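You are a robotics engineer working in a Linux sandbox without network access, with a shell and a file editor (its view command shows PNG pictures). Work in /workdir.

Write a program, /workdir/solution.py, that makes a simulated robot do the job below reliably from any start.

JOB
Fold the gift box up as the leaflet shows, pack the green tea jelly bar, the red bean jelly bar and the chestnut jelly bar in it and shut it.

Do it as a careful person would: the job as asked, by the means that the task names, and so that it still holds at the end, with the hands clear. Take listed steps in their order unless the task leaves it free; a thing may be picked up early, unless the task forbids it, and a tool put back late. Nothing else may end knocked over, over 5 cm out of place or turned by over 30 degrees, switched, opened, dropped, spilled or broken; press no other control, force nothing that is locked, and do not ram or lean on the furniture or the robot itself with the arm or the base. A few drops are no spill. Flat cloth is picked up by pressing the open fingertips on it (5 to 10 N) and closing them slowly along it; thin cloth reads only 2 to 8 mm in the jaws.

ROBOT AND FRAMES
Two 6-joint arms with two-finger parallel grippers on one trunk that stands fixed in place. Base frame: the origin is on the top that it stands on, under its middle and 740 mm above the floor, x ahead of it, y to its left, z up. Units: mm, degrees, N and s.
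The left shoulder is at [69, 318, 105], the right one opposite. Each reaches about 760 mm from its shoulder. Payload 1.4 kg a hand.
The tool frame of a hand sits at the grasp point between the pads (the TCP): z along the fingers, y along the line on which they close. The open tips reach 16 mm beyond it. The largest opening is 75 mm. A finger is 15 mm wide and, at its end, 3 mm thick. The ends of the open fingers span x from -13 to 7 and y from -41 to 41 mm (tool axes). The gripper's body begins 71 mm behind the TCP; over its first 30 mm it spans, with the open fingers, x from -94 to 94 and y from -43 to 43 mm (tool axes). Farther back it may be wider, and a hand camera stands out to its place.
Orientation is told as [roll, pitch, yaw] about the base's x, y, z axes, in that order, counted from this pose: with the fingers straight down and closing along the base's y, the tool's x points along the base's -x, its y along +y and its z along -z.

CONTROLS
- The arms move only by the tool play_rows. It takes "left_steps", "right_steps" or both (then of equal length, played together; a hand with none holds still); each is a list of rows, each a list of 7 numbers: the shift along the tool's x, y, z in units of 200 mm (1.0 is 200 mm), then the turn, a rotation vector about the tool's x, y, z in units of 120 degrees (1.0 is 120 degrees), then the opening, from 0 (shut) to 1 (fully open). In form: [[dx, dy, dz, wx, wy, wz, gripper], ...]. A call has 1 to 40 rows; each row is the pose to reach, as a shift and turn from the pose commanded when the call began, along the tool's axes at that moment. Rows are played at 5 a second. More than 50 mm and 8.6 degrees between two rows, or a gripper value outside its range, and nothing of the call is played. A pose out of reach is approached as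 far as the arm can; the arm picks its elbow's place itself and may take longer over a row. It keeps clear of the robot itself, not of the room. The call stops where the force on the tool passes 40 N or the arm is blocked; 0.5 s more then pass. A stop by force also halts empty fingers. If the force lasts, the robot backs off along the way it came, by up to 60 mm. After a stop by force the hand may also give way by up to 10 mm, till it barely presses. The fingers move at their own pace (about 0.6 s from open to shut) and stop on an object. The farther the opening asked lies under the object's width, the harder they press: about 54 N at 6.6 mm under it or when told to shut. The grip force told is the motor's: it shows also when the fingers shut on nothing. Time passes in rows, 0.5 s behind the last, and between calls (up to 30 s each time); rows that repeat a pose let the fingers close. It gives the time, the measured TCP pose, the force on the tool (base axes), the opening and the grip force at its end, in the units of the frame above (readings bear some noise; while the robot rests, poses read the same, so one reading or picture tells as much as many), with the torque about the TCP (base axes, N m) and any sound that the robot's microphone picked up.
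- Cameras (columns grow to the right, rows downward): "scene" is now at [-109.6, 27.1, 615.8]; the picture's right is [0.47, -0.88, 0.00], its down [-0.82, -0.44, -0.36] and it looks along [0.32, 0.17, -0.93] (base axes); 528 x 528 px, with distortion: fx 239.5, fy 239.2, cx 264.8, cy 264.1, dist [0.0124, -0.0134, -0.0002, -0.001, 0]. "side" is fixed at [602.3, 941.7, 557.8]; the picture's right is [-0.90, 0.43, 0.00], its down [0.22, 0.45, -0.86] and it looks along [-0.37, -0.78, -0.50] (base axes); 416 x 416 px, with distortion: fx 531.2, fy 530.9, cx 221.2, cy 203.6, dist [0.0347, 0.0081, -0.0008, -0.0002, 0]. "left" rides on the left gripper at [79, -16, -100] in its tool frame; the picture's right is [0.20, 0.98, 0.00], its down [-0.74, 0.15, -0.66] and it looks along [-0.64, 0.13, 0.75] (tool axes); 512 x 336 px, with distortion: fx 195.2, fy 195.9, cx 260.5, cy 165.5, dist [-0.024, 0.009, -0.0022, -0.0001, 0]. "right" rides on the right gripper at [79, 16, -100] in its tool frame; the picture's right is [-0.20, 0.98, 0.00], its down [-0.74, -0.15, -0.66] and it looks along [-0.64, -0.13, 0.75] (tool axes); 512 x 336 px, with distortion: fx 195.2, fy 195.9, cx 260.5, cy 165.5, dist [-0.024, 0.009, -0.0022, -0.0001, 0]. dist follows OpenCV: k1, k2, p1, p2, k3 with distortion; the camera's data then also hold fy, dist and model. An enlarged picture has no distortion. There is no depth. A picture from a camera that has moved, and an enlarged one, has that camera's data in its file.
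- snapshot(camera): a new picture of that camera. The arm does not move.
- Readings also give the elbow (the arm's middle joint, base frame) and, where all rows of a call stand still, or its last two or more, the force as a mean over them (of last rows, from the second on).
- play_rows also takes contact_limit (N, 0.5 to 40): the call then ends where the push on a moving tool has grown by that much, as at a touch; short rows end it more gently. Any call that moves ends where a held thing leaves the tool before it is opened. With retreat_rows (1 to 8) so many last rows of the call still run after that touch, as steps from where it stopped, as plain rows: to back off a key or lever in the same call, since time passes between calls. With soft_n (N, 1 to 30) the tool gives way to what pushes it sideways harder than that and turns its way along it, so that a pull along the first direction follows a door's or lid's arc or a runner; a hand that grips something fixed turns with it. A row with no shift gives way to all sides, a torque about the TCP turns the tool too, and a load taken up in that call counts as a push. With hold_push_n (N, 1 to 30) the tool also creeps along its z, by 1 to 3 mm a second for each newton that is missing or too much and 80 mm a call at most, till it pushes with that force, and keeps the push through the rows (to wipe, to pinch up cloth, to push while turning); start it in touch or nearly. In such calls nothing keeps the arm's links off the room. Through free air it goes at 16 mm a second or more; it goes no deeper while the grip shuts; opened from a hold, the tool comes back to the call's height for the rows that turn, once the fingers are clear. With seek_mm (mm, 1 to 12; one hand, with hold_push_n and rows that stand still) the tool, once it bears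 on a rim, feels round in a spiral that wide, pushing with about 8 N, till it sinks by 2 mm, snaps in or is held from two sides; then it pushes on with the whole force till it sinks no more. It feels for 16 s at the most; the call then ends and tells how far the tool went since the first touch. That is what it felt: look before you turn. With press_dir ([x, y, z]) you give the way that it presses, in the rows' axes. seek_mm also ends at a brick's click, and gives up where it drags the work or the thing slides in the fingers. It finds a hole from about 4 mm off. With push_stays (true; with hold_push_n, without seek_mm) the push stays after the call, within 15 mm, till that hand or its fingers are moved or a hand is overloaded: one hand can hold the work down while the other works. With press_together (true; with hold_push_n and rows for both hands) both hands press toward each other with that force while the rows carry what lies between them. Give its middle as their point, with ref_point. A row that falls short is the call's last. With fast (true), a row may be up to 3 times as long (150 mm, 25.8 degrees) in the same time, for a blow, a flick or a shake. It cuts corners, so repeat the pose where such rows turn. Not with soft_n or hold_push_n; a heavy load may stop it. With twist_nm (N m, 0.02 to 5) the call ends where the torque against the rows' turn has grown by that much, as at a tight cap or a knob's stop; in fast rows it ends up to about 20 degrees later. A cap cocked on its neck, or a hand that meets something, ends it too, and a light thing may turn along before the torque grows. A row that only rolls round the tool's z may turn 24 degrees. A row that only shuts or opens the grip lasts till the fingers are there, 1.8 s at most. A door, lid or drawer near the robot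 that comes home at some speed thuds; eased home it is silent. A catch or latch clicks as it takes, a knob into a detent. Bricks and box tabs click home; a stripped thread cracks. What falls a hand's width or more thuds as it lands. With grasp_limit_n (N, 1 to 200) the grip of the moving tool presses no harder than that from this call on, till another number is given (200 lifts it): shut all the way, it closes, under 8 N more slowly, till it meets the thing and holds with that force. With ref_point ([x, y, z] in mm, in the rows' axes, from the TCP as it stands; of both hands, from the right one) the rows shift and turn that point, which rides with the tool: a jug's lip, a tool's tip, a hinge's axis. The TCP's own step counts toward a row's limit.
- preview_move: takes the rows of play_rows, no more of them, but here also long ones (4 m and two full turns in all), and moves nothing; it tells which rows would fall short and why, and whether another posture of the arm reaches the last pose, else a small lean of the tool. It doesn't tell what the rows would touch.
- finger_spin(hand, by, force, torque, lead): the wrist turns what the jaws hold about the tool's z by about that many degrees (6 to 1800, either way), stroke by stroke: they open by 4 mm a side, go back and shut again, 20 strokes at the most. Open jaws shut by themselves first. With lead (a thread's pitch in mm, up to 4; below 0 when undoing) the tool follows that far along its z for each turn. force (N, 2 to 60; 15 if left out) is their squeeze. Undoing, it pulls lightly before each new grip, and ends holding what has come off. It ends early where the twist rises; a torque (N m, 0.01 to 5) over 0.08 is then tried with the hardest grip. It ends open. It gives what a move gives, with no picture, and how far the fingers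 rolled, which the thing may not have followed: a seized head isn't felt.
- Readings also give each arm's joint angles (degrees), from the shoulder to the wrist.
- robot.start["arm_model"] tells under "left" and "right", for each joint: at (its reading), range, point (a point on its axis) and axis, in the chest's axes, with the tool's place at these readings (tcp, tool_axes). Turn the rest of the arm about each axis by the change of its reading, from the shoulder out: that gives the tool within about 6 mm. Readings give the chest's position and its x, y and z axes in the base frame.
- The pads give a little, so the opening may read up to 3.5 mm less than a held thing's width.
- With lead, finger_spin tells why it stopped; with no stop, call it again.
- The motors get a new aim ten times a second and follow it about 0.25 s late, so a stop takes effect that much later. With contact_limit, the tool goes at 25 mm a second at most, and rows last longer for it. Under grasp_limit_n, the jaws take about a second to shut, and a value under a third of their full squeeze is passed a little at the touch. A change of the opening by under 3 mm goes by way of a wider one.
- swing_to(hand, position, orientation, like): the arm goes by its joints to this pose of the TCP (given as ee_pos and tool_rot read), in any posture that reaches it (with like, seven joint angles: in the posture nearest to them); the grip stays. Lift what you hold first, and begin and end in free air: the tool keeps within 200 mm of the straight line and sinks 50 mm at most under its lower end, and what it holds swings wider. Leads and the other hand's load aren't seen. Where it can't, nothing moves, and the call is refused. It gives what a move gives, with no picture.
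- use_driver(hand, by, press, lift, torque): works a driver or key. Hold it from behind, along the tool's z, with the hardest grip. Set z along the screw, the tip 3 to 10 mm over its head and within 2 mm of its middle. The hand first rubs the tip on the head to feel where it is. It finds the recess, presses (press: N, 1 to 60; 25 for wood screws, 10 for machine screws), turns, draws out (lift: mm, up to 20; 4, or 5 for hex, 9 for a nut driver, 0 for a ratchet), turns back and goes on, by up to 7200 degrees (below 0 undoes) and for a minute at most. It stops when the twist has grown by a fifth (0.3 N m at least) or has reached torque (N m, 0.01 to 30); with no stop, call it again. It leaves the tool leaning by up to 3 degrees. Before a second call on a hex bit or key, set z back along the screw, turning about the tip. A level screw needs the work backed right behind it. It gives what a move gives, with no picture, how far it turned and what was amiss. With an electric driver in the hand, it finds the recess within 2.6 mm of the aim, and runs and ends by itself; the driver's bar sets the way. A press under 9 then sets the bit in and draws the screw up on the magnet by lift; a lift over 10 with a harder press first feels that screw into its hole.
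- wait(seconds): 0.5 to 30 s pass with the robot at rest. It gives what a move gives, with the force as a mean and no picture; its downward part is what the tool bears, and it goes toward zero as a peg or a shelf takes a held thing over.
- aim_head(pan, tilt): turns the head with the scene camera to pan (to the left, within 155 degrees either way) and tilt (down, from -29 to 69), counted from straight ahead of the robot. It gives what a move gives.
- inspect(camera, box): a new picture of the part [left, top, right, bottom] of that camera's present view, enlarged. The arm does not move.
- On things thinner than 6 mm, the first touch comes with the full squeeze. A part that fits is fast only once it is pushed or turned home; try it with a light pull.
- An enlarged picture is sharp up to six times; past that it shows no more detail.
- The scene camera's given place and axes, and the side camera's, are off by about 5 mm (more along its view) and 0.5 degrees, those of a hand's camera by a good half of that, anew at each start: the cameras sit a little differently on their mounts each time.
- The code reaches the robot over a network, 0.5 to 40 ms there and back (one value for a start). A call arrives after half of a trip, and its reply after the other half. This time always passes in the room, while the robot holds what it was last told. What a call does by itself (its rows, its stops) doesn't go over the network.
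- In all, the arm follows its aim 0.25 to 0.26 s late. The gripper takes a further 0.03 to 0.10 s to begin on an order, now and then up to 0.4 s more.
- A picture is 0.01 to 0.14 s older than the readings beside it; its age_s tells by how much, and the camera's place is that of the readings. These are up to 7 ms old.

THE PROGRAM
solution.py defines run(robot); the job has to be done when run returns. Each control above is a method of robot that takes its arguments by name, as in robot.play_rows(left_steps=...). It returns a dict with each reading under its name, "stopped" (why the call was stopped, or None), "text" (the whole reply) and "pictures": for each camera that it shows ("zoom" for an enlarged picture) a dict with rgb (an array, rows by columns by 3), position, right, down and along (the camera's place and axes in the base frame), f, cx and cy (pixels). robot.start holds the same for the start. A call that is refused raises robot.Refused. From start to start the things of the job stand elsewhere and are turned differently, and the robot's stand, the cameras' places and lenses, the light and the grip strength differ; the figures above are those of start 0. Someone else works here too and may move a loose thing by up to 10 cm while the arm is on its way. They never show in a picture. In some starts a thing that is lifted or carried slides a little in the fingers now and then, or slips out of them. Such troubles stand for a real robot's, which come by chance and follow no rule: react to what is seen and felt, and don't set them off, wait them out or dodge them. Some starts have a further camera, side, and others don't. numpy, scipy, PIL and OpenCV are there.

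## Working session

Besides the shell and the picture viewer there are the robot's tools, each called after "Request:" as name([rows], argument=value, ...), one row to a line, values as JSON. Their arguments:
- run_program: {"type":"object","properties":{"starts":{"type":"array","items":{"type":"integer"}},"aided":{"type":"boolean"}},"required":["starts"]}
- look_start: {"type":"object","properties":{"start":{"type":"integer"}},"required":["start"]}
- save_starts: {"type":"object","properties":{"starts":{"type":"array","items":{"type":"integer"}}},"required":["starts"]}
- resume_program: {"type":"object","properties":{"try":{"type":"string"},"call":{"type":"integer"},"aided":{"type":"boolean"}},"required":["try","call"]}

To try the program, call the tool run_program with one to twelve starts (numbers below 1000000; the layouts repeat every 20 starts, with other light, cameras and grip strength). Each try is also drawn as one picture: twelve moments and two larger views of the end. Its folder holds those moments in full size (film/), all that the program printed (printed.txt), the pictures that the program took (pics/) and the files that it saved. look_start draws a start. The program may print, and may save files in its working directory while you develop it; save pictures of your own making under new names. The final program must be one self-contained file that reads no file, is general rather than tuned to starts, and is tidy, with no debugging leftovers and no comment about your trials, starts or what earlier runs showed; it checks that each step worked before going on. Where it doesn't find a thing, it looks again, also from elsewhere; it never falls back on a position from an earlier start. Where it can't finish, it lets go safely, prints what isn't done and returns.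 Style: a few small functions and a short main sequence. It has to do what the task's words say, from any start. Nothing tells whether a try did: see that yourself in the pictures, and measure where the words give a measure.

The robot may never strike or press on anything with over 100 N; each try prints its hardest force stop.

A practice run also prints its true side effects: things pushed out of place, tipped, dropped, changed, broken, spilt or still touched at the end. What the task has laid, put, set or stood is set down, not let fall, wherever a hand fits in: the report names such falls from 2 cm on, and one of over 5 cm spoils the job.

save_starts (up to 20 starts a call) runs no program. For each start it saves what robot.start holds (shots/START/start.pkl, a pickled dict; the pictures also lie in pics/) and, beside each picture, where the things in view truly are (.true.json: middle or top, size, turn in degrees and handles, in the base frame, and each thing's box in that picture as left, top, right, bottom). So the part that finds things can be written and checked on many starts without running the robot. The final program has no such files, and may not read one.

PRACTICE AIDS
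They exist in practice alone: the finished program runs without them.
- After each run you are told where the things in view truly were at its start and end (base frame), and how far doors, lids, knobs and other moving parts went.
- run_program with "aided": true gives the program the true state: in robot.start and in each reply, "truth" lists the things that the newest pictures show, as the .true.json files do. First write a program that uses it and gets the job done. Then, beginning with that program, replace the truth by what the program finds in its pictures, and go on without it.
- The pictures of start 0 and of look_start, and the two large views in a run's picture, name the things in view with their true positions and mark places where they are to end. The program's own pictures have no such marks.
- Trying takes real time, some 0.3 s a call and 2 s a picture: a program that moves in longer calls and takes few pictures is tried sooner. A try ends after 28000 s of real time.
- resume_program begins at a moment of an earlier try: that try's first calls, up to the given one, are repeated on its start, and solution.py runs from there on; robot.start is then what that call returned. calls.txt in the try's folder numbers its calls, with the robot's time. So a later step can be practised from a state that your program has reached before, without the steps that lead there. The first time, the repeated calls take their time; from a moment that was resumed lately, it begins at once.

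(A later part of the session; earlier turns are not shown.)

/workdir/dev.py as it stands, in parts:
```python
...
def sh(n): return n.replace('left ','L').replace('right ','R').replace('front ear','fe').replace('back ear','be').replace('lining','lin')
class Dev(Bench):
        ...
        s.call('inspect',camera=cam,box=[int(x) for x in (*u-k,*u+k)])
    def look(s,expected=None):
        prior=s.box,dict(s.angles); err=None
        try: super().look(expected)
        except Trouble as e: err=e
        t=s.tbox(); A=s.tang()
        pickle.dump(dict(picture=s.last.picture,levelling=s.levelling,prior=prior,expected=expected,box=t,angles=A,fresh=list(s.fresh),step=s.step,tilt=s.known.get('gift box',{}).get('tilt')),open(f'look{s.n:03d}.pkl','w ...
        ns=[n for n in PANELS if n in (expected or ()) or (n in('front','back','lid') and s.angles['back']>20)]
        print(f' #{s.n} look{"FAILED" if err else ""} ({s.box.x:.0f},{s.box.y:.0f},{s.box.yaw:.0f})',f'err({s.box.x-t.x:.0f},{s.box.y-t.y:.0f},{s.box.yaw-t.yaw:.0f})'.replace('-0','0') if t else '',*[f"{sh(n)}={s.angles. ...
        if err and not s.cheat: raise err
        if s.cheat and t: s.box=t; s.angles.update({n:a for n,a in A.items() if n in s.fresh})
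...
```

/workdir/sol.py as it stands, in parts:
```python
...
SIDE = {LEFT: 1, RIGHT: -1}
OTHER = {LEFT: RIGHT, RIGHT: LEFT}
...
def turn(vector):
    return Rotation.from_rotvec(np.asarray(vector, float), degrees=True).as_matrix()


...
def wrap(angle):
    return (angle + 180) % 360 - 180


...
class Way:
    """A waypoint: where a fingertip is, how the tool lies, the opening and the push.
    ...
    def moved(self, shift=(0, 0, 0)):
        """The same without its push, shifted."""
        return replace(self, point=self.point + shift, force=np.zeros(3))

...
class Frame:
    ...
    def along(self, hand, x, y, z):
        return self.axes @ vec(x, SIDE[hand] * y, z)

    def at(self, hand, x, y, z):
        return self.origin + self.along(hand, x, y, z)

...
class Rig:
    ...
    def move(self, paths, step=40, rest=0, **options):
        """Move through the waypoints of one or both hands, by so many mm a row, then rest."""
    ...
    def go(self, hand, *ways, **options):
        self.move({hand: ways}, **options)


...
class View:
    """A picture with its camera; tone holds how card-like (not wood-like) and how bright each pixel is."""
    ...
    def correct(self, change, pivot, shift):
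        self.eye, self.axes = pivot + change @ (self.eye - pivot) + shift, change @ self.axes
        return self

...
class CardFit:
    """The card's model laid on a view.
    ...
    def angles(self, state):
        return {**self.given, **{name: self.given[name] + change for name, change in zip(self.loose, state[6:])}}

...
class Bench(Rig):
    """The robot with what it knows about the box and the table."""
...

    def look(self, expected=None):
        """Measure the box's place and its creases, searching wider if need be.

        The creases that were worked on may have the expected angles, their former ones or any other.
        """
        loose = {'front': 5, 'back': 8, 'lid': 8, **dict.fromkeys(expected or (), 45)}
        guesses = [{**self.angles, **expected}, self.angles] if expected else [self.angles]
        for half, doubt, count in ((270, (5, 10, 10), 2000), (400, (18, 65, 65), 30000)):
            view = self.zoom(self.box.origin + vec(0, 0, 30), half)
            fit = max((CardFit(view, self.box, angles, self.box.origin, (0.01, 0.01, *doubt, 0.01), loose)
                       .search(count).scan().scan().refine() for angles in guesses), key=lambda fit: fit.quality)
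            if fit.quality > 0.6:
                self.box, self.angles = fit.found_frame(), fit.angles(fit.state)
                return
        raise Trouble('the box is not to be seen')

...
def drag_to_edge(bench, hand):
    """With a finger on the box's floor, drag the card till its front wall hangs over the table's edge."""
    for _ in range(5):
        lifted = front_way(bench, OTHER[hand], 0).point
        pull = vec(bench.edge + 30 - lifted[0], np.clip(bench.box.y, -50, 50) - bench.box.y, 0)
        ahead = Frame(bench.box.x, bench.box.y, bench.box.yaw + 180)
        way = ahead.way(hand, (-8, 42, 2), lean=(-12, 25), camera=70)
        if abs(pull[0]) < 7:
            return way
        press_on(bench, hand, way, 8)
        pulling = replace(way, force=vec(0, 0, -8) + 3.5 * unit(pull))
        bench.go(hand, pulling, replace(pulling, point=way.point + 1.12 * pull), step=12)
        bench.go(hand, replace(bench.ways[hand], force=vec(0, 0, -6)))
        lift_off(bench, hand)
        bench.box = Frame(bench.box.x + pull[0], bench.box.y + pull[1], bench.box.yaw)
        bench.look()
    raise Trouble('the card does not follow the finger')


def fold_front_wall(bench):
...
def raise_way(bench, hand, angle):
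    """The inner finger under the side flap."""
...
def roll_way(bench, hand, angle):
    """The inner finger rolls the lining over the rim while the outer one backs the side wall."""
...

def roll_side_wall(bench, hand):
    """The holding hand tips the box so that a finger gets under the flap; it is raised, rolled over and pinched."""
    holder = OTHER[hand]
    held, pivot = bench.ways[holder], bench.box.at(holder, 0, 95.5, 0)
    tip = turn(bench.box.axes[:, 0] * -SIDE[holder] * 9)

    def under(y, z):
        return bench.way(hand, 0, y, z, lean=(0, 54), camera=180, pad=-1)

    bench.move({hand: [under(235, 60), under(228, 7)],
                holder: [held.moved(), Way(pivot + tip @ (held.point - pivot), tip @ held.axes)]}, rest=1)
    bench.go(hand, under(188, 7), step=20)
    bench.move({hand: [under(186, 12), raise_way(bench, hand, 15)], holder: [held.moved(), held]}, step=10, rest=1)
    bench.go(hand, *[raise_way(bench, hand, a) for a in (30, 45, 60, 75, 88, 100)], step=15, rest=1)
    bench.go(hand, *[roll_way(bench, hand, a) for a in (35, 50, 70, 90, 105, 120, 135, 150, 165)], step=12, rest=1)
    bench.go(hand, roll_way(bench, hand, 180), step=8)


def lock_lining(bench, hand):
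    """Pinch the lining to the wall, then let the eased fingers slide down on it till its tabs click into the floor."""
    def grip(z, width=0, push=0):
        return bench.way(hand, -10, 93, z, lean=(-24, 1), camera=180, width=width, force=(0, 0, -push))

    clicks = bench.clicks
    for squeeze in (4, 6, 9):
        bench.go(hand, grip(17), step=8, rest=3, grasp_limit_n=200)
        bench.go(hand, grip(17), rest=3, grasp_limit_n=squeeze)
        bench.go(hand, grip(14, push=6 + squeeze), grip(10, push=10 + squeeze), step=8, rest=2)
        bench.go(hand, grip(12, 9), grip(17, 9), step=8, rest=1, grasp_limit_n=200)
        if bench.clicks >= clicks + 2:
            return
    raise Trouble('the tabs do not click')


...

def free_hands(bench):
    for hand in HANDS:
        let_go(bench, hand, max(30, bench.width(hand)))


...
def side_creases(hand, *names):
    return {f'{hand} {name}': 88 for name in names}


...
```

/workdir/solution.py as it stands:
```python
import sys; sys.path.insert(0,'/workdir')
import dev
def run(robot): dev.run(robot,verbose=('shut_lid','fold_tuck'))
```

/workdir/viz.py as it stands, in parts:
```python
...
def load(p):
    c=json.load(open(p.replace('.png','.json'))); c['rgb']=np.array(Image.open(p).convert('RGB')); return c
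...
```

Request:
run_program(starts=[20,22,25,27], aided=true)

```text
start 20: the program ran to its end; ended at 433 s after 198 calls; force stops 0; side effects: none; picture: runs/066_start20/film.png
truly, at the start (base frame, mm): gift box middle [205.0, 98.0, 1.0], turned 85.0 degrees; green tea jelly bar middle [217.0, 413.0, 13.0], turned 3.0 degrees; gift box inside top [201.0, 98.0, 2.0], turned 85.0 degrees; red bean jelly bar middle [217.0, 485.0, 13.0], turned -4.0 degrees; chestnut jelly bar middle [217.0, 557.0, 13.0], turned 2.0 degrees; sweets tray middle [217.0, 485.0, 6.0], turned 0.0 degrees; gift box left front ear middle [275.0, -26.0, 1.0], turned to -0.0 degrees (shut 90.0, open 0.0); gift box left inner wall middle [190.0, -80.0, 1.0], turned to 0.0 degrees (shut 90.0, open 0.0); gift box left wall top middle [192.0, -52.0, 1.0], turned to 0.0 degrees (shut 90.0, open 0.0); gift box left outer wall middle [195.0, -24.0, 1.0], turned to -0.0 degrees (shut 90.0, open 0.0); gift box right inner wall middle [221.0, 275.0, 1.0], turned to 0.0 degrees (shut 90.0, open 0.0); gift box right wall top middle [218.0, 248.0, 1.0], turned to 0.0 degrees (shut 90.0, open 0.0); gift box left back ear middle [115.0, -13.0, 1.0], turned to 0.0 degrees (shut 90.0, open 0.0); gift box front wall middle [287.0, 91.0, 1.0], turned to 0.0 degrees (shut 90.0, open 0.0); gift box right outer wall middle [216.0, 219.0, 1.0], turned to 0.0 degrees (shut 90.0, open 0.0); gift box right back ear middle [135.0, 222.0, 1.0], turned to 0.0 degrees (shut 90.0, open 0.0)
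truly, at the end (base frame, mm): gift box middle [266.0, -5.0, 1.0], turned -91.0 degrees; green tea jelly bar middle [217.0, 413.0, 13.0], turned 3.0 degrees; gift box inside top [270.0, -5.0, 2.0], turned -91.0 degrees; red bean jelly bar middle [217.0, 485.0, 13.0], turned -4.0 degrees; chestnut jelly bar middle [217.0, 557.0, 13.0], turned 2.0 degrees; gift box left inner wall middle [269.0, 173.0, 2.0], turned to 0.5 degrees (shut 90.0, open 0.0); gift box right lid wing middle [323.0, -113.0, 110.0], turned to 0.2 degrees (shut 90.0, open 0.0); gift box left lid wing middle [327.0, 101.0, 110.0], turned to 0.2 degrees (shut 90.0, open 0.0); gift box left wall top middle [269.0, 145.0, 2.0], turned to -0.3 degrees (shut 90.0, open 0.0); gift box right wall top middle [264.0, -99.0, 53.0], turned to 95.0 degrees (shut 90.0, open 0.0); gift box right outer wall middle [264.0, -101.0, 27.0], turned to 89.5 degrees (shut 90.0, open 0.0); gift box right back ear middle [297.0, -99.0, 26.0], turned to 89.5 degrees (shut 90.0, open 0.0); gift box left outer wall middle [268.0, 117.0, 1.0], turned to 0.8 degrees (shut 90.0, open 0.0); gift box right inner wall middle [264.0, -96.0, 27.0], turned to 84.3 degrees (shut 90.0, open 0.0); gift box right front ear middle [233.0, -98.0, 26.0], turned to 89.5 degrees (shut 90.0, open 0.0); gift box left back ear middle [300.0, 90.0, 26.0], turned to 85.7 degrees (shut 90.0, open 0.0)
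truly, parts that move: gift box left front ear turns from 90 (shut) to 0 (open) degrees: -0 at the start, -16.6 to 150.7 on the way, 89.5 at the end; gift box left inner wall turns from 90 (shut) to 0 (open) degrees: 0 at the start, 0 to 1 on the way, 0.5 at the end; gift box left wall top turns from 90 (shut) to 0 (open) degrees: 0 at the start, -0.8 to 0 on the way, -0.3 at the end; gift box left outer wall turns from 90 (shut) to 0 (open) degrees: -0 at the start, -0.6 to 8.5 on the way, 0.8 at the end; gift box right inner wall turns from 90 (shut) to 0 (open) degrees: 0 at the start, 0 to 102.2 on the way, 84.3 at the end; gift box right wall top turns from 90 (shut) to 0 (open) degrees: 0 at the start, 0 to 102 on the way, 95 at the end; gift box left back ear turns from 90 (shut) to 0 (open) degrees: 0 at the start, -23.4 to 144.5 on the way, 85.7 at the end; gift box front wall turns from 90 (shut) to 0 (open) degrees: 0 at the start, 0 to 145.2 on the way, 89.9 at the end
== 0 prepare (call 2, 1 s) cal [ 0.7 -1.5 -1.9] 8 cal [ 1.8  0.4 -4.9] 7 gauge [ 2.6 -1.2] edge 344.0 #41 look (208,97,175) err(0,0,0)
 #43 look (208,97,175) err(0,0,0)
== 1 fold_front_wall (call 43, 62 s) #50 look (266,51,172) err(-1,0,0)
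 #61 look (265,50,171) err(-1,0,-1) front=89
== 2 turn_round (call 61, 109 s) #70 look (243,6,-69) err(-1,1,-1)
 #76 look (241,1,-1) err(-1,1,-1)
 #78 look (241,1,-1) err(-1,1,-1)
== 3 fold_back_wall (call 78, 144 s) #89 look (240,0,-1) err(-1,0,-1) front=86 back=89 lid=4
== 4 fold_ears (call 89, 182 s) #106 look (272,-2,-0) err(-1,1,0) front=87 back=74 lid=3 Lfe=79 Lbe=85/86
== 5 fold_ears (call 106, 225 s) #122 look (272,-3,-0) err(-1,1,0) front=87 back=75 lid=2 Rfe=88/91 Rbe=88/87
== 6 fold_side_wall (call 122, 269 s) !#137 heard: click, click #144 look (271,-4,-1) err(-2,0,-1) front=90 back=88 lid=2 Rside=89/90 Rrim=11/90 Rlin=75/90
fold_side_wall: not right: ['right rim']
 #171 look (270,-4,-1) err(-1,1,0) front=90 back=88 lid=2 Rside=13/90 Rrim=81/94 Rlin=83/87
fold_side_wall: the tabs do not click
 #198 look (268,-6,-1) err(-1,1,0) front=91 back=88 lid=2 Rside=89/90 Rrim=59/95 Rlin=119/84
fold_side_wall: the tabs do not click
TROUBLE it has failed three times ['see_to:1130']
 #198 at l[ 17. 276. 110.] F[-1. -1. -1.] r[ 24. 262. 110.] F[-1. -0. -1.] box(269,-6,-1|0) Lbe=86 Rlin=84 Rrim=95 Rside=90

start 22: the program ran to its end; ended at 431 s after 204 calls; force stops 0; side effects: none; picture: runs/066_start22/film.png
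truly, at the start (base frame, mm): gift box middle [185.0, 75.0, 1.0], turned 112.0 degrees; green tea jelly bar middle [184.0, 463.0, 13.0], turned 69.0 degrees; gift box inside top [181.0, 73.0, 2.0], turned 112.0 degrees; red bean jelly bar middle [118.0, 493.0, 13.0], turned 62.0 degrees; chestnut jelly bar middle [53.0, 522.0, 13.0], turned 68.0 degrees; gift box right front ear middle [215.0, 214.0, 1.0], turned to -0.0 degrees (shut 90.0, open 0.0); gift box front wall middle [260.0, 105.0, 1.0], turned to 0.0 degrees (shut 90.0, open 0.0); gift box left inner wall middle [252.0, -90.0, 1.0], turned to 0.0 degrees (shut 90.0, open 0.0); gift box right outer wall middle [138.0, 188.0, 1.0], turned to 0.0 degrees (shut 90.0, open 0.0); gift box right wall top middle [128.0, 214.0, 1.0], turned to 0.0 degrees (shut 90.0, open 0.0); gift box left wall top middle [241.0, -65.0, 1.0], turned to 0.0 degrees (shut 90.0, open 0.0); gift box right inner wall middle [117.0, 240.0, 1.0], turned to 0.0 degrees (shut 90.0, open 0.0); gift box left front ear middle [304.0, -4.0, 1.0], turned to -0.0 degrees (shut 90.0, open 0.0); gift box left outer wall middle [231.0, -38.0, 1.0], turned to -0.0 degrees (shut 90.0, open 0.0); gift box left back ear middle [155.0, -65.0, 1.0], turned to 0.0 degrees (shut 90.0, open 0.0); sweets tray middle [118.0, 493.0, 6.0], turned 66.0 degrees
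truly, at the end (base frame, mm): gift box middle [270.0, -1.0, 1.0], turned -90.0 degrees; green tea jelly bar middle [184.0, 463.0, 13.0], turned 69.0 degrees; gift box inside top [274.0, -1.0, 2.0], turned -90.0 degrees; red bean jelly bar middle [118.0, 493.0, 13.0], turned 62.0 degrees; chestnut jelly bar middle [53.0, 522.0, 13.0], turned 68.0 degrees; gift box left inner wall middle [269.0, 178.0, 2.0], turned to 0.5 degrees (shut 90.0, open 0.0); gift box right lid wing middle [329.0, -107.0, 110.0], turned to 0.2 degrees (shut 90.0, open 0.0); gift box left lid wing middle [328.0, 106.0, 110.0], turned to 0.1 degrees (shut 90.0, open 0.0); gift box left wall top middle [269.0, 150.0, 2.0], turned to -0.3 degrees (shut 90.0, open 0.0); gift box right wall top middle [270.0, -94.0, 53.0], turned to 95.9 degrees (shut 90.0, open 0.0); gift box left outer wall middle [269.0, 121.0, 1.0], turned to 0.9 degrees (shut 90.0, open 0.0); gift box right outer wall middle [270.0, -97.0, 27.0], turned to 89.5 degrees (shut 90.0, open 0.0); gift box left back ear middle [302.0, 94.0, 26.0], turned to 88.0 degrees (shut 90.0, open 0.0); gift box right back ear middle [302.0, -94.0, 26.0], turned to 89.5 degrees (shut 90.0, open 0.0); gift box right inner wall middle [270.0, -92.0, 27.0], turned to 84.5 degrees (shut 90.0, open 0.0); gift box left front ear middle [238.0, 93.0, 26.0], turned to 89.0 degrees (shut 90.0, open 0.0)
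truly, parts that move: gift box right front ear turns from 90 (shut) to 0 (open) degrees: -0 at the start, -10.4 to 151.2 on the way, 89.5 at the end; gift box front wall turns from 90 (shut) to 0 (open) degrees: 0 at the start, 0 to 142.7 on the way, 89.9 at the end; gift box left inner wall turns from 90 (shut) to 0 (open) degrees: 0 at the start, 0 to 1 on the way, 0.5 at the end; gift box right outer wall turns from 90 (shut) to 0 (open) degrees: 0 at the start, 0 to 90.5 on the way, 89.5 at the end; gift box right wall top turns from 90 (shut) to 0 (open) degrees: 0 at the start, -0.2 to 103.3 on the way, 95.9 at the end; gift box left wall top turns from 90 (shut) to 0 (open) degrees: 0 at the start, -0.7 to 0 on the way, -0.3 at the end; gift box right inner wall turns from 90 (shut) to 0 (open) degrees: 0 at the start, -0.1 to 103.9 on the way, 84.5 at the end; gift box left front ear turns from 90 (shut) to 0 (open) degrees: -0 at the start, -10.4 to 149.8 on the way, 89 at the end
== 0 prepare (call 2, 2 s) cal [-0.6  0.8 -0.3] 8 cal [ 2.1 -0.3 -1.2] 8 gauge [0.1 0.2] edge 343.0 #41 look (185,75,-158) err(0,0,0)
 #43 look (185,75,-158) err(0,0,0)
== 1 fold_front_wall (call 43, 61 s) #50 look (275,58,-157) err(0,1,0)
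 #57 look (281,54,-157) err(1,1,0)
 #68 look (278,53,-155) err(0,1,0) front=88/85
== 2 turn_round (call 68, 117 s) #76 look (245,4,-68) err(1,1,0)
 #82 look (243,1,-1) err(1,1,0)
 #84 look (243,1,-1) err(1,1,0)
== 3 fold_back_wall (call 84, 147 s) #95 look (242,0,-1) err(1,1,0) front=86 back=89 lid=3
== 4 fold_ears (call 95, 185 s) #112 look (271,1,-0) err(0,1,0) front=86 back=74 lid=2 Lfe=83 Lbe=87/88
== 5 fold_ears (call 112, 228 s) #128 look (271,2,0) err(1,1,0) front=86 back=74 lid=1 Rfe=82 Rbe=88/86
== 6 fold_side_wall (call 128, 272 s) !#143 heard: click, click #150 look (271,2,1) err(0,1,0) front=91 back=89 lid=2 Rside=89/90 Rrim=189/90 Rlin=25/90
fold_side_wall: not right: ['right rim', 'right lining']
 #177 look (271,1,1) err(1,1,0) front=91 back=89 lid=2 Rside=89/90 Rrim=15/95 Rlin=73/85
fold_side_wall: the tabs do not click
 #204 look (270,1,0) err(0,2,0) front=91 back=89 lid=2 Rside=89/90 Rrim=112/96 Rlin=91/84
fold_side_wall: the tabs do not click
TROUBLE it has failed three times ['see_to:1130']
 #204 at l[ 18. 270. 110.] F[-1.  0.  0.] r[ 20. 269. 110.] F[-0. -1.  1.] box(270,-1,0|0) Rlin=84 Rrim=96 Rside=90

start 25: the program ran to its end; ended at 427 s after 200 calls; force stops 0; side effects: none; picture: runs/066_start25/film.png
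truly, at the start (base frame, mm): gift box middle [185.0, 85.0, 1.0], turned 86.0 degrees; green tea jelly bar middle [242.0, 516.0, 13.0], turned 176.0 degrees; gift box inside top [181.0, 86.0, 2.0], turned 86.0 degrees; red bean jelly bar middle [233.0, 445.0, 13.0], turned 169.0 degrees; chestnut jelly bar middle [224.0, 374.0, 13.0], turned 175.0 degrees; sweets tray middle [233.0, 445.0, 6.0], turned 173.0 degrees; gift box left front ear middle [257.0, -38.0, 1.0], turned to -0.0 degrees (shut 90.0, open 0.0); gift box left inner wall middle [173.0, -92.0, 1.0], turned to 0.0 degrees (shut 90.0, open 0.0); gift box left wall top middle [175.0, -64.0, 1.0], turned to 0.0 degrees (shut 90.0, open 0.0); gift box left outer wall middle [177.0, -36.0, 1.0], turned to -0.0 degrees (shut 90.0, open 0.0); gift box right inner wall middle [197.0, 263.0, 1.0], turned to 0.0 degrees (shut 90.0, open 0.0); lotus root dish middle [70.0, 467.0, -245.0], turned -48.0 degrees; gift box front wall middle [267.0, 80.0, 1.0], turned to 0.0 degrees (shut 90.0, open 0.0); gift box left back ear middle [97.0, -27.0, 1.0], turned to 0.0 degrees (shut 90.0, open 0.0); gift box right wall top middle [195.0, 235.0, 1.0], turned to 0.0 degrees (shut 90.0, open 0.0)
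truly, at the end (base frame, mm): gift box middle [272.0, -7.0, 1.0], turned -91.0 degrees; green tea jelly bar middle [242.0, 516.0, 13.0], turned 176.0 degrees; gift box inside top [276.0, -7.0, 2.0], turned -91.0 degrees; red bean jelly bar middle [233.0, 445.0, 13.0], turned 169.0 degrees; chestnut jelly bar middle [224.0, 374.0, 13.0], turned 175.0 degrees; gift box left inner wall middle [274.0, 172.0, 2.0], turned to 0.5 degrees (shut 90.0, open 0.0); gift box right lid wing middle [329.0, -114.0, 110.0], turned to 0.4 degrees (shut 90.0, open 0.0); gift box left lid wing middle [332.0, 99.0, 110.0], turned to 0.1 degrees (shut 90.0, open 0.0); gift box left wall top middle [274.0, 144.0, 2.0], turned to 0.5 degrees (shut 90.0, open 0.0); gift box right wall top middle [271.0, -100.0, 53.0], turned to 94.8 degrees (shut 90.0, open 0.0); gift box left outer wall middle [274.0, 115.0, 1.0], turned to 0.5 degrees (shut 90.0, open 0.0); gift box right outer wall middle [271.0, -103.0, 27.0], turned to 89.5 degrees (shut 90.0, open 0.0); gift box right back ear middle [303.0, -101.0, 26.0], turned to 89.5 degrees (shut 90.0, open 0.0); gift box right inner wall middle [271.0, -98.0, 27.0], turned to 85.3 degrees (shut 90.0, open 0.0); gift box right front ear middle [239.0, -100.0, 26.0], turned to 89.5 degrees (shut 90.0, open 0.0); gift box left back ear middle [306.0, 88.0, 26.0], turned to 87.5 degrees (shut 90.0, open 0.0)
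truly, parts that move: gift box left front ear turns from 90 (shut) to 0 (open) degrees: -0 at the start, -11.5 to 154.6 on the way, 83.5 at the end; gift box left inner wall turns from 90 (shut) to 0 (open) degrees: 0 at the start, 0 to 1 on the way, 0.5 at the end; gift box left wall top turns from 90 (shut) to 0 (open) degrees: 0 at the start, -0.8 to 0.6 on the way, 0.5 at the end; gift box left outer wall turns from 90 (shut) to 0 (open) degrees: -0 at the start, -0.7 to 8.8 on the way, 0.5 at the end; gift box right inner wall turns from 90 (shut) to 0 (open) degrees: 0 at the start, 0 to 104.2 on the way, 85.3 at the end; gift box front wall turns from 90 (shut) to 0 (open) degrees: 0 at the start, 0 to 143.2 on the way, 89.3 at the end; gift box left back ear turns from 90 (shut) to 0 (open) degrees: 0 at the start, -22.5 to 147.5 on the way, 87.5 at the end; gift box right wall top turns from 90 (shut) to 0 (open) degrees: 0 at the start, 0 to 102.2 on the way, 94.8 at the end
== 0 prepare (call 2, 2 s) cal [-3.6  0.5 -0.1] 7 cal [-0.3  2.4  1. ] 7 gauge [1. 4.] edge 344.0 #41 look (186,89,176) err(0,0,0)
 #43 look (186,89,176) err(0,0,0)
== 1 fold_front_wall (call 43, 61 s) #50 look (263,50,172) err(0,0,0)
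 #61 look (261,50,171) err(-1,0,0) front=88
== 2 turn_round (call 61, 108 s) #70 look (241,5,-68) err(0,0,0)
 #76 look (243,3,-1) err(0,0,0)
 #78 look (243,3,-1) err(0,0,0)
== 3 fold_back_wall (call 78, 140 s) #89 look (242,3,-1) err(0,0,0) front=85 back=89 lid=3
== 4 fold_ears (call 89, 179 s) #106 look (274,2,-0) err(0,1,0) front=86 back=74 lid=2 Lfe=91 Lbe=87/88
== 5 fold_ears (call 106, 221 s) #122 look (272,2,-0) err(0,1,0) front=86 back=74 lid=1 Rfe=83 Rbe=87/86
== 6 fold_side_wall (call 122, 264 s)  !#134 stopped in row 2 (right hand): the held thing left the tool; the commanded pose is now the
 !#138 heard: click, click #145 look (272,4,-1) err(0,0,0) front=90 back=89 lid=2 Rside=89/90 Rrim=24/89 Rlin=152/91
fold_side_wall: not right: ['right rim', 'right lining']
 #172 look (270,5,-2) err(0,0,0) front=90 back=89 lid=2 Rside=62/90 Rrim=14/92 Rlin=155/88
fold_side_wall: the tabs do not click
 #200 look (273,-2,-1) err(0,1,0) front=90 back=89 lid=1 Rside=89/90 Rrim=22/95 Rlin=153/85
fold_side_wall: the tabs do not click
TROUBLE it has failed three times ['see_to:1130']
 #200 at l[ 13. 275. 113.] F[-0. -1. -1.] r[ 20. 266. 109.] F[-1. -0. -2.] box(273,-3,-1|0) Rlin=85 Rrim=95 Rside=90

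start 27: the program ran to its end; ended at 420 s after 199 calls; force stops 0; side effects: none; picture: runs/066_start27/film.png
truly, at the start (base frame, mm): gift box middle [207.0, 104.0, 1.0], turned 105.0 degrees; green tea jelly bar middle [115.0, 468.0, 13.0], turned -93.0 degrees; gift box inside top [203.0, 103.0, 2.0], turned 105.0 degrees; red bean jelly bar middle [187.0, 460.0, 13.0], turned -100.0 degrees; chestnut jelly bar middle [259.0, 452.0, 13.0], turned -94.0 degrees; sweets tray middle [187.0, 460.0, 6.0], turned -96.0 degrees; gift box left inner wall middle [253.0, -68.0, 1.0], turned to 0.0 degrees (shut 90.0, open 0.0); gift box left wall top middle [246.0, -41.0, 1.0], turned to 0.0 degrees (shut 90.0, open 0.0); gift box left front ear middle [316.0, 11.0, 1.0], turned to -0.0 degrees (shut 90.0, open 0.0); gift box left outer wall middle [239.0, -14.0, 1.0], turned to -0.0 degrees (shut 90.0, open 0.0); gift box right inner wall middle [161.0, 276.0, 1.0], turned to 0.0 degrees (shut 90.0, open 0.0); gift box left back ear middle [160.0, -31.0, 1.0], turned to 0.0 degrees (shut 90.0, open 0.0); gift box right wall top middle [168.0, 249.0, 1.0], turned to 0.0 degrees (shut 90.0, open 0.0); gift box right front ear middle [254.0, 239.0, 1.0], turned to -0.0 degrees (shut 90.0, open 0.0); gift box right outer wall middle [176.0, 222.0, 1.0], turned to 0.0 degrees (shut 90.0, open 0.0); gift box left lid wing middle [76.0, -42.0, 1.0], turned to 0.0 degrees (shut 90.0, open 0.0)
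truly, at the end (base frame, mm): gift box middle [267.0, -8.0, 1.0], turned -89.0 degrees; green tea jelly bar middle [115.0, 468.0, 13.0], turned -93.0 degrees; gift box inside top [271.0, -8.0, 2.0], turned -89.0 degrees; red bean jelly bar middle [187.0, 460.0, 13.0], turned -100.0 degrees; chestnut jelly bar middle [259.0, 452.0, 13.0], turned -94.0 degrees; gift box left inner wall middle [265.0, 170.0, 2.0], turned to 0.5 degrees (shut 90.0, open 0.0); gift box left lid wing middle [323.0, 99.0, 110.0], turned to 0.0 degrees (shut 90.0, open 0.0); gift box right lid wing middle [325.0, -114.0, 110.0], turned to 0.3 degrees (shut 90.0, open 0.0); gift box left wall top middle [265.0, 142.0, 2.0], turned to -0.2 degrees (shut 90.0, open 0.0); gift box right wall top middle [268.0, -102.0, 53.0], turned to 93.6 degrees (shut 90.0, open 0.0); gift box left outer wall middle [266.0, 114.0, 1.0], turned to 0.6 degrees (shut 90.0, open 0.0); gift box right outer wall middle [268.0, -104.0, 27.0], turned to 89.5 degrees (shut 90.0, open 0.0); gift box left back ear middle [298.0, 87.0, 26.0], turned to 87.5 degrees (shut 90.0, open 0.0); gift box right back ear middle [300.0, -101.0, 26.0], turned to 89.5 degrees (shut 90.0, open 0.0); gift box right inner wall middle [268.0, -99.0, 27.0], turned to 86.7 degrees (shut 90.0, open 0.0); gift box left front ear middle [234.0, 88.0, 26.0], turned to 82.2 degrees (shut 90.0, open 0.0)
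truly, parts that move: gift box left inner wall turns from 90 (shut) to 0 (open) degrees: 0 at the start, 0 to 0.9 on the way, 0.5 at the end; gift box left wall top turns from 90 (shut) to 0 (open) degrees: 0 at the start, -0.7 to 0 on the way, -0.2 at the end; gift box left front ear turns from 90 (shut) to 0 (open) degrees: -0 at the start, -11.2 to 152 on the way, 82.2 at the end; gift box left outer wall turns from 90 (shut) to 0 (open) degrees: -0 at the start, -0.7 to 8.3 on the way, 0.6 at the end; gift box right inner wall turns from 90 (shut) to 0 (open) degrees: 0 at the start, 0 to 106 on the way, 86.7 at the end; gift box left back ear turns from 90 (shut) to 0 (open) degrees: 0 at the start, -22.9 to 147.6 on the way, 87.5 at the end; gift box right wall top turns from 90 (shut) to 0 (open) degrees: 0 at the start, 0 to 100.8 on the way, 93.6 at the end; gift box right front ear turns from 90 (shut) to 0 (open) degrees: -0 at the start, -11.2 to 152.3 on the way, 89.5 at the end
== 0 prepare (call 2, 2 s) cal [ 0.8  0.5 -0.4] 8 cal [-0.4 -0.7  1.1] 7 gauge [0.3 7.5] edge 342.0 #41 look (207,111,-165) err(0,0,0)
 #43 look (207,111,-165) err(0,0,0)
== 1 fold_front_wall (call 43, 62 s) #50 look (267,69,-165) err(0,1,0)
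 #61 look (266,69,-165) err(-1,1,0) front=88/85
== 2 turn_round (call 61, 109 s) #69 look (238,10,-68) err(0,1,0)
 #75 look (238,4,-0) err(-1,0,0)
 #77 look (238,4,-0) err(-1,1,0)
== 3 fold_back_wall (call 77, 140 s) #88 look (237,4,-1) err(-1,0,0) front=86 back=89 lid=3
== 4 fold_ears (call 88, 179 s) #105 look (271,1,-0) err(-1,1,0) front=86 back=76 lid=2 Lfe=84 Lbe=87/88
== 5 fold_ears (call 105, 222 s) #121 look (272,1,0) err(-1,1,0) front=86 back=76 lid=1 Rfe=88/91 Rbe=89/87
== 6 fold_side_wall (call 121, 264 s)  !#133 stopped in row 2 (right hand): the held thing left the tool; the commanded pose is now the
 !#137 heard: click, click #144 look (271,1,0) err(-1,0,0) front=90 back=89 lid=2 Rside=89/90 Rrim=16/88 Rlin=107/92
fold_side_wall: not right: ['right rim', 'right lining']
  !#153 stopped in row 2 (right hand): the held thing left the tool; the commanded pose is now the
 #172 look (269,1,0) err(-1,1,-1) front=91 back=89 lid=2 Rside=9/90 Rrim=76/92 Rlin=93/89
fold_side_wall: the tabs do not click
 #199 look (267,0,1) err(0,1,0) front=91 back=89 lid=1 Rside=89/90 Rrim=118/94 Rlin=89/87
fold_side_wall: the tabs do not click
TROUBLE it has failed three times ['see_to:1130']
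 #199 at l[ 25. 269. 112.] F[-1. -1. -1.] r[ 17. 270. 110.] F[-0. -1. -1.] box(267,-1,1|0) Lfe=82 Rlin=87 Rrim=94 Rside=90
```

```bash
cd /workdir; python3 - <<'E'
s=open('src/c_job.py').read()
a=s.index("    def look(self, expected=None):"); b=s.index("        for half, doubt, count in")
s=s[:a]+'''    def look(self, expected=()):
        """Measure the box's place and its creases, searching wider if need be.

        Creases that were worked on may have come to the expected angles, have sprung back or have stayed.
        """
        loose = {'front': 5, 'back': 8, 'lid': 8, **{name: 45 for name in expected if not name.endswith(('rim', 'lining'))}}
        guesses = [{name: angle + share * (expected[name] - angle) if name in expected else angle
                    for name, angle in self.angles.items()} for share in (1, 0.58, 0)[:3 if expected else 1]]
'''+s[b:]
open('src/c_job.py','w').write(s)
s=open('src/d_walls.py').read()
a=s.index("def roll_side_wall"); b=s.index("def lock_lining")
s=s[:a]+'''def raise_side_flap(bench, hand):
    """The holding hand tips the box so that a finger gets under the flap and can raise it."""
    holder = OTHER[hand]
    held, pivot = bench.ways[holder], bench.box.at(holder, 0, 95.5, 0)
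    tip = turn(bench.box.axes[:, 0] * -SIDE[holder] * 9)

    def under(y, z):
        return bench.way(hand, 0, y, z, lean=(0, 54), camera=180, pad=-1)

    bench.move({hand: [under(235, 60), under(228, 7)],
                holder: [held.moved(), Way(pivot + tip @ (held.point - pivot), tip @ held.axes)]}, rest=1)
    bench.go(hand, under(188, 7), step=20)
    bench.move({hand: [under(186, 12), raise_way(bench, hand, 15)], holder: [held.moved(), held]}, step=10, rest=1)
    bench.go(hand, *[raise_way(bench, hand, a) for a in (30, 45, 60, 75, 88, 100)], step=15, rest=1)
    bench.go(hand, *[roll_way(bench, hand, a) for a in (35, 50, 70, 90)], step=12)


def raise_rolled_flap(bench, hand):
    """Bring the open fingers over a flap that has sprung back, and push it upright with the outer one."""
    way = roll_way(bench, hand, 90)
    bench.go(hand, *[way.moved(bench.box.along(hand, 0, 42, z)) for z in (50, 20)])
    bench.go(hand, way.moved(bench.box.along(hand, 0, 38, 6)), way.moved(bench.box.along(hand, 0, 15, 8)), way, step=12)


'''+s[b:]
s=s.replace('''    roll_side_wall(bench, hand)
''','''    (raise_side_flap if bench.angles[f'{hand} side'] < 25 else raise_rolled_flap)(bench, hand)
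    bench.go(hand, *[roll_way(bench, hand, a) for a in (105, 120, 135, 150, 165)], step=12, rest=1)
    bench.go(hand, roll_way(bench, hand, 180), step=8)
''')
open('src/d_walls.py','w').write(s)
s=open('src/g_run.py').read()
s=s.replace("{f'{hand} {name}': 88 for","{f'{hand} {name}': 90 for").replace("    bench.look()\n\n\ndef free","\n\ndef free")
open('src/g_run.py','w').write(s)
E
sed -i 's/def look(s,expected=None)/def look(s,expected=())/' dev.py; ./mk.sh; python3 dry2.py 0
cat > t32.py <<'E'
"""replay looks: python3 t32.py glob"""
import pickle,glob,sys,time,numpy as np
from sol import *
import dev
for f in sorted(glob.glob(f'runs/{sys.argv[1]}')):
    d=pickle.load(open(f,'rb'))
    if len(sys.argv)>2 and sys.argv[2] not in d['step']: continue
    b=Bench.__new__(Bench); b.box,b.angles=d['prior']; b.zoom=lambda *a: View(d['picture']).correct(*d['levelling']); t=d['box']; A=d['angles']
    q=[]; r=CardFit.refine
    def rf(s): r(s); q.append(round(float(s.quality),2)); return s
    CardFit.refine=rf; e=d['expected'] or (); t0=time.time()
    try: b.look(e)
    except Trouble: print('FAILED',end=' ')
    CardFit.refine=r
    print(f[5:-4],d['step'][:10],q,f"({b.box.x-t.x:.0f},{b.box.y-t.y:.0f},{wrap(b.box.yaw-t.yaw):.0f})",*[f"{dev.sh(n)}{b.angles[n]:.0f}"+(f"/{A[n]:.0f}" if n in d['fresh'] else '') for n in dict.fromkeys(['front','back','lid',*e])],f'{time.time()-t0:.1f}s')
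E
python3 t32.py '066*/look1[45]*.pkl' side
```

```text
start 0 sim s 473 calls 207
066_start20/look144 fold_side_ [0.8, 0.7, 0.69] (-2,0,-1) front90 back88 lid2 Rside83/90 Rrim88/90 Rlin88/90 4.1s
066_start22/look150 fold_side_ [0.77, 0.69, 0.69] (0,1,-0) front91 back89 lid2 Rside84/90 Rrim88/90 Rlin88/90 3.2s
066_start25/look145 fold_side_ [0.76, 0.66, 0.66] (-0,0,-0) front90 back89 lid2 Rside83/90 Rrim88/89 Rlin88/91 3.3s
066_start27/look144 fold_side_ [0.82, 0.69, 0.71] (-1,0,0) front90 back89 lid2 Rside90/90 Rrim88/88 Rlin88/92 3.4s
```

Request:
resume_program(try="066_start20", call=122, aided=true)

```text
start 20: the program ran to its end; ended at 568 s after 149 calls; force stops 0; side effects: none; picture: runs/067_start20/film.png
truly, at the start (base frame, mm): gift box middle [205.0, 98.0, 1.0], turned 85.0 degrees; green tea jelly bar middle [217.0, 413.0, 13.0], turned 3.0 degrees; gift box inside top [201.0, 98.0, 2.0], turned 85.0 degrees; red bean jelly bar middle [217.0, 485.0, 13.0], turned -4.0 degrees; chestnut jelly bar middle [217.0, 557.0, 13.0], turned 2.0 degrees; sweets tray middle [217.0, 485.0, 6.0], turned 0.0 degrees; gift box left front ear middle [275.0, -26.0, 1.0], turned to -0.0 degrees (shut 90.0, open 0.0); gift box left inner wall middle [190.0, -80.0, 1.0], turned to 0.0 degrees (shut 90.0, open 0.0); gift box left wall top middle [192.0, -52.0, 1.0], turned to 0.0 degrees (shut 90.0, open 0.0); gift box left outer wall middle [195.0, -24.0, 1.0], turned to -0.0 degrees (shut 90.0, open 0.0); gift box right inner wall middle [221.0, 275.0, 1.0], turned to 0.0 degrees (shut 90.0, open 0.0); gift box right wall top middle [218.0, 248.0, 1.0], turned to 0.0 degrees (shut 90.0, open 0.0); gift box left back ear middle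 [115.0, -13.0, 1.0], turned to 0.0 degrees (shut 90.0, open 0.0); gift box front wall middle [287.0, 91.0, 1.0], turned to 0.0 degrees (shut 90.0, open 0.0); gift box right outer wall middle [216.0, 219.0, 1.0], turned to 0.0 degrees (shut 90.0, open 0.0); gift box right back ear middle [135.0, 222.0, 1.0], turned to 0.0 degrees (shut 90.0, open 0.0)
truly, at the end (base frame, mm): gift box middle [233.0, -60.0, 1.0], turned -116.0 degrees; green tea jelly bar middle [206.0, -87.0, 11.0], turned -29.0 degrees; gift box inside top [236.0, -62.0, 2.0], turned -116.0 degrees; red bean jelly bar middle [223.0, -52.0, 11.0], turned -26.0 degrees; chestnut jelly bar middle [247.0, -7.0, 11.0], turned -22.0 degrees; gift box right lid wing middle [216.0, -170.0, 106.0], turned to 6.6 degrees (shut 90.0, open 0.0); gift box right back ear middle [220.0, -158.0, 25.0], turned to 89.5 degrees (shut 90.0, open 0.0); gift box right wall top middle [192.0, -145.0, 53.0], turned to 89.6 degrees (shut 90.0, open 0.0); gift box right outer wall middle [191.0, -147.0, 27.0], turned to 89.5 degrees (shut 90.0, open 0.0); gift box right inner wall middle [193.0, -142.0, 28.0], turned to 89.8 degrees (shut 90.0, open 0.0); gift box lid middle [265.0, -76.0, 104.0], turned to 19.2 degrees (shut 90.0, open 0.0); gift box back wall middle [283.0, -84.0, 27.0], turned to 91.4 degrees (shut 90.0, open 0.0); gift box right front ear middle [164.0, -131.0, 25.0], turned to 89.5 degrees (shut 90.0, open 0.0); gift box tuck flap middle [240.0, -64.0, 177.0], turned to -0.8 degrees (shut 90.0, open 0.0); gift box left lid wing middle [310.0, 21.0, 106.0], turned to 0.2 degrees (shut 90.0, open 0.0); sweets tray middle [217.0, 485.0, 6.0], turned 0.0 degrees
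truly, parts that move: gift box left front ear turns from 90 (shut) to 0 (open) degrees: -0 at the start, -16.6 to 150.7 on the way, 89.5 at the end; gift box left inner wall turns from 90 (shut) to 0 (open) degrees: 0 at the start, 0 to 98.5 on the way, 83.9 at the end; gift box left wall top turns from 90 (shut) to 0 (open) degrees: 0 at the start, -0.8 to 102.6 on the way, 95.2 at the end; gift box left outer wall turns from 90 (shut) to 0 (open) degrees: -0 at the start, -0.6 to 90.5 on the way, 89.5 at the end; gift box right inner wall turns from 90 (shut) to 0 (open) degrees: 0 at the start, 0 to 96.7 on the way, 89.8 at the end; gift box right wall top turns from 90 (shut) to 0 (open) degrees: 0 at the start, 0 to 103.6 on the way, 89.6 at the end; gift box left back ear turns from 90 (shut) to 0 (open) degrees: 0 at the start, -23.4 to 144.5 on the way, 89.5 at the end; gift box front wall turns from 90 (shut) to 0 (open) degrees: 0 at the start, 0 to 145.2 on the way, 90.1 at the end
from /workdir/runs/066_start20/st_269.2.pkl 1
== 6 fold_side_wall (call 122, 269 s) !#142 heard: click, click #149 look (272,-3,-1) err(-1,1,-1) front=90 back=89 lid=2 Rside=90/90 Rrim=90/90 Rlin=90/90
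== 7 fold_side_wall (call 149, 317 s) !#166 heard: click, click #173 look (272,-5,-1) err(-1,0,0) front=90 back=88 lid=2 Lside=90/90 Lrim=90/90 Llin=90/90
== 8 pack (call 173, 363 s) #175 (217,414)err(-2,2,0) #177 (222,412)err(3,1,-1) #187 none #189 (265,-48)err(0,0,0) #191 look (276,-7,-0) err(-1,0,0) front=90 back=88 lid=1
== 9 pack (call 191, 399 s) #193 none #195 none #197 none #199 none #201 (217,486)err(-2,2,-1) #203 (224,484)err(4,1,-1) #213 none #215 (269,-11)err(-1,-2,2) #217 look (282,-10,-3) err(-1,0,0) front=89 back=88 lid=1
== 10 pack (call 217, 447 s) #219 (219,557)err(-1,1,-1) #221 (223,558)err(3,2,0) #231 none #233 (283,36)err(1,-1,0) #235 look (282,-10,-3) err(-1,1,0) front=90 back=88 lid=1
== 11 fold_wing (call 235, 481 s) #247 look (266,-6,-5) err(-2,0,0) front=88 back=90 lid=17 Rwing=29/1
fold_wing: not right: ['right wing']
 #259 look (268,-2,-2) err(-1,0,-1) front=89 back=92 lid=19 Rwing=35/7
fold_wing: not right: ['right wing']
 #271 look (234,-61,-26) err(-1,0,0) front=90 back=93/91 lid=19/19 Rwing=37/7
fold_wing: not right: ['right wing']
TROUBLE it has failed three times ['see_to:1138']
 #271 at l[-94. 319. 111.] F[ 1. -0.  0.] r[141. 164. 109.] F[-1.  0. -0.] box(236,-61,-26|0) back=91 lid=19 Rlin=90 Rrim=90 Rside=90 Rwing=7
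```

```bash
cd /workdir; grep -n "def wingway" -A4 steps.py | tail -12; grep -n "^def wing(" -A9 steps.py | tail -11; for r in 049 050 057 058 059; do grep -h "wing[0-9]*:\|pinch:" runs/${r}_start0/printed.txt | sed -E 's/(L|R)(inner|outer|walltop|frontear|backear)=[0-9]+ ?//g' | cut -c1-170 | head -8; echo; done; cat runs/057_start0/solution.py | head -30
```

```text
155:def wingway(g,h,a,s=38,d=29):
156-    c,n=cs(a); I=lambda *v: np.interp(a,[-20,20,55,85,120,150,180],v); t=I(8,7,6,5,4,2,1)
157-    X,z=onlid(I(0,10,7,2,-4,-2,0),s,d*n-t*c); N=I(0,2.5,3,3,3,2,0)
158-    return g.box.way(h,X,88+d*c+t*n,z,(I(8,5,0,-3,-3,-2,0),55),I(180,170,130,92,90,90,90),I(0,0,0,44,44,28,0),(-N*c,-N*n,0),-1)
159-def tuckway(g,h,phi,lam,w=0,d=26):
--
246:def wingway(g,h,a,s=36,d=27):
247-    c,n=cs(a); I=lambda *v: np.interp(a,[-20,20,55,85,120,150,180],v); t=I(8,7,6,5,4,2,1)
248-    X,z=onlid(I(0,10,7,2,-4,-2,0),s,d*n-t*c); N=I(0,2.5,3,3,3,2,0)
249-    return g.box.way(h,X,88+d*c+t*n,z,(I(8,5,0,-3,-3,-2,0),I(55,55,62,70,70,70,70)),I(180,170,130,92,90,90,90),I(0,0,0,44,44,28,0),(-N*c,-N*n,0),-1)
250-def wing(g,h):
--
250:def wing(g,h):
251-    B=g.box; w=wingway(g,h,-20); out=w.but(B.R@A(0,SG[h]*60,20))
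252-    g.go(**{h:[out,w]})
253-    for As in ((0,20,40,55,70,85),(100,120,135,150)):
254-        g.go(**{h:[wingway(g,h,a) for a in As]},step=14); g.rep(f'wing{As[-1]}',h)
255-    g.go(**{h:[wingway(g,h,a) for a in (165,180)]},step=10,hold=5); g.rep('pinch',h)
256-    w=wingway(g,h,85).but(F=(0,0,0))
257-    g.go(**{h:[wingway(g,h,a).but(F=(0,0,0)) for a in (150,120)]+[w,along(w,70)]},step=20); g.rep('rest',h)
258-def tuckway(g,h,phi,th,w=0,Y=56,r=32):
259-    c,n=cs(th); return lidpose(g,h,phi,108.5+r*c,r*n,Y,phi+th,62,w)
#165 wing40: r tip[ 36. 111.  90.] F[ 1. -0. -0.] g42 box(270,-38,1|-180,0) Llidwing=35 front=89
#168 wing85: r tip[26. 89. 95.] F[1. 2. 1.] w44 box(270,-38,3|-180,3) Llidwing=105 front=92
#170 wing150: r tip[47. 62. 93.] F[-1.  1.  0.] w28 box(270,-38,3|-180,2) Llidwing=168 front=91 lid=-5
#172 pinch: r tip[52. 60. 91.] F[ 0.  4. -0.] w5 g55 box(270,-38,2|-180,1) Llidwing=172 front=90 lid=2
#181 wing40: l tip[ 31. 114.  96.] F[ 3.  0. -0.] g39 box(271,-37,2|-179,1) Rlidwing=48 front=90
#183 wing85: l tip[ 23.  92. 100.] F[2. 2. 2.] w44 box(271,-38,2|-179,1) Rlidwing=86 front=91
#185 wing150: l tip[ 48.  66. 100.] F[-2.  3.  0.] w29 box(272,-38,2|-180,1) Rlidwing=142 front=90 lid=-4
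#187 pinch: l tip[ 57.  65. 102.] F[0. 8. 2.] w4 g54 box(273,-39,1|-181,0) Rlidwing=172 front=90 lid=4

#203 pinch: l tip[ 74.  18. 144.] F[0. 1. 2.] w2 g27 box(273,-40,1|-181,0) Llidwing=95 Rlidwing=94 back=85 front=89 lid=-4 tuckflap=3




import sys; sys.path.insert(0,'/workdir')
from steps import *
def run(robot):
    g=G(robot,at=('049',188)); g.snap('scene'); B=g.tbox(); tuck(g,L); shut(g,L,-23)
```

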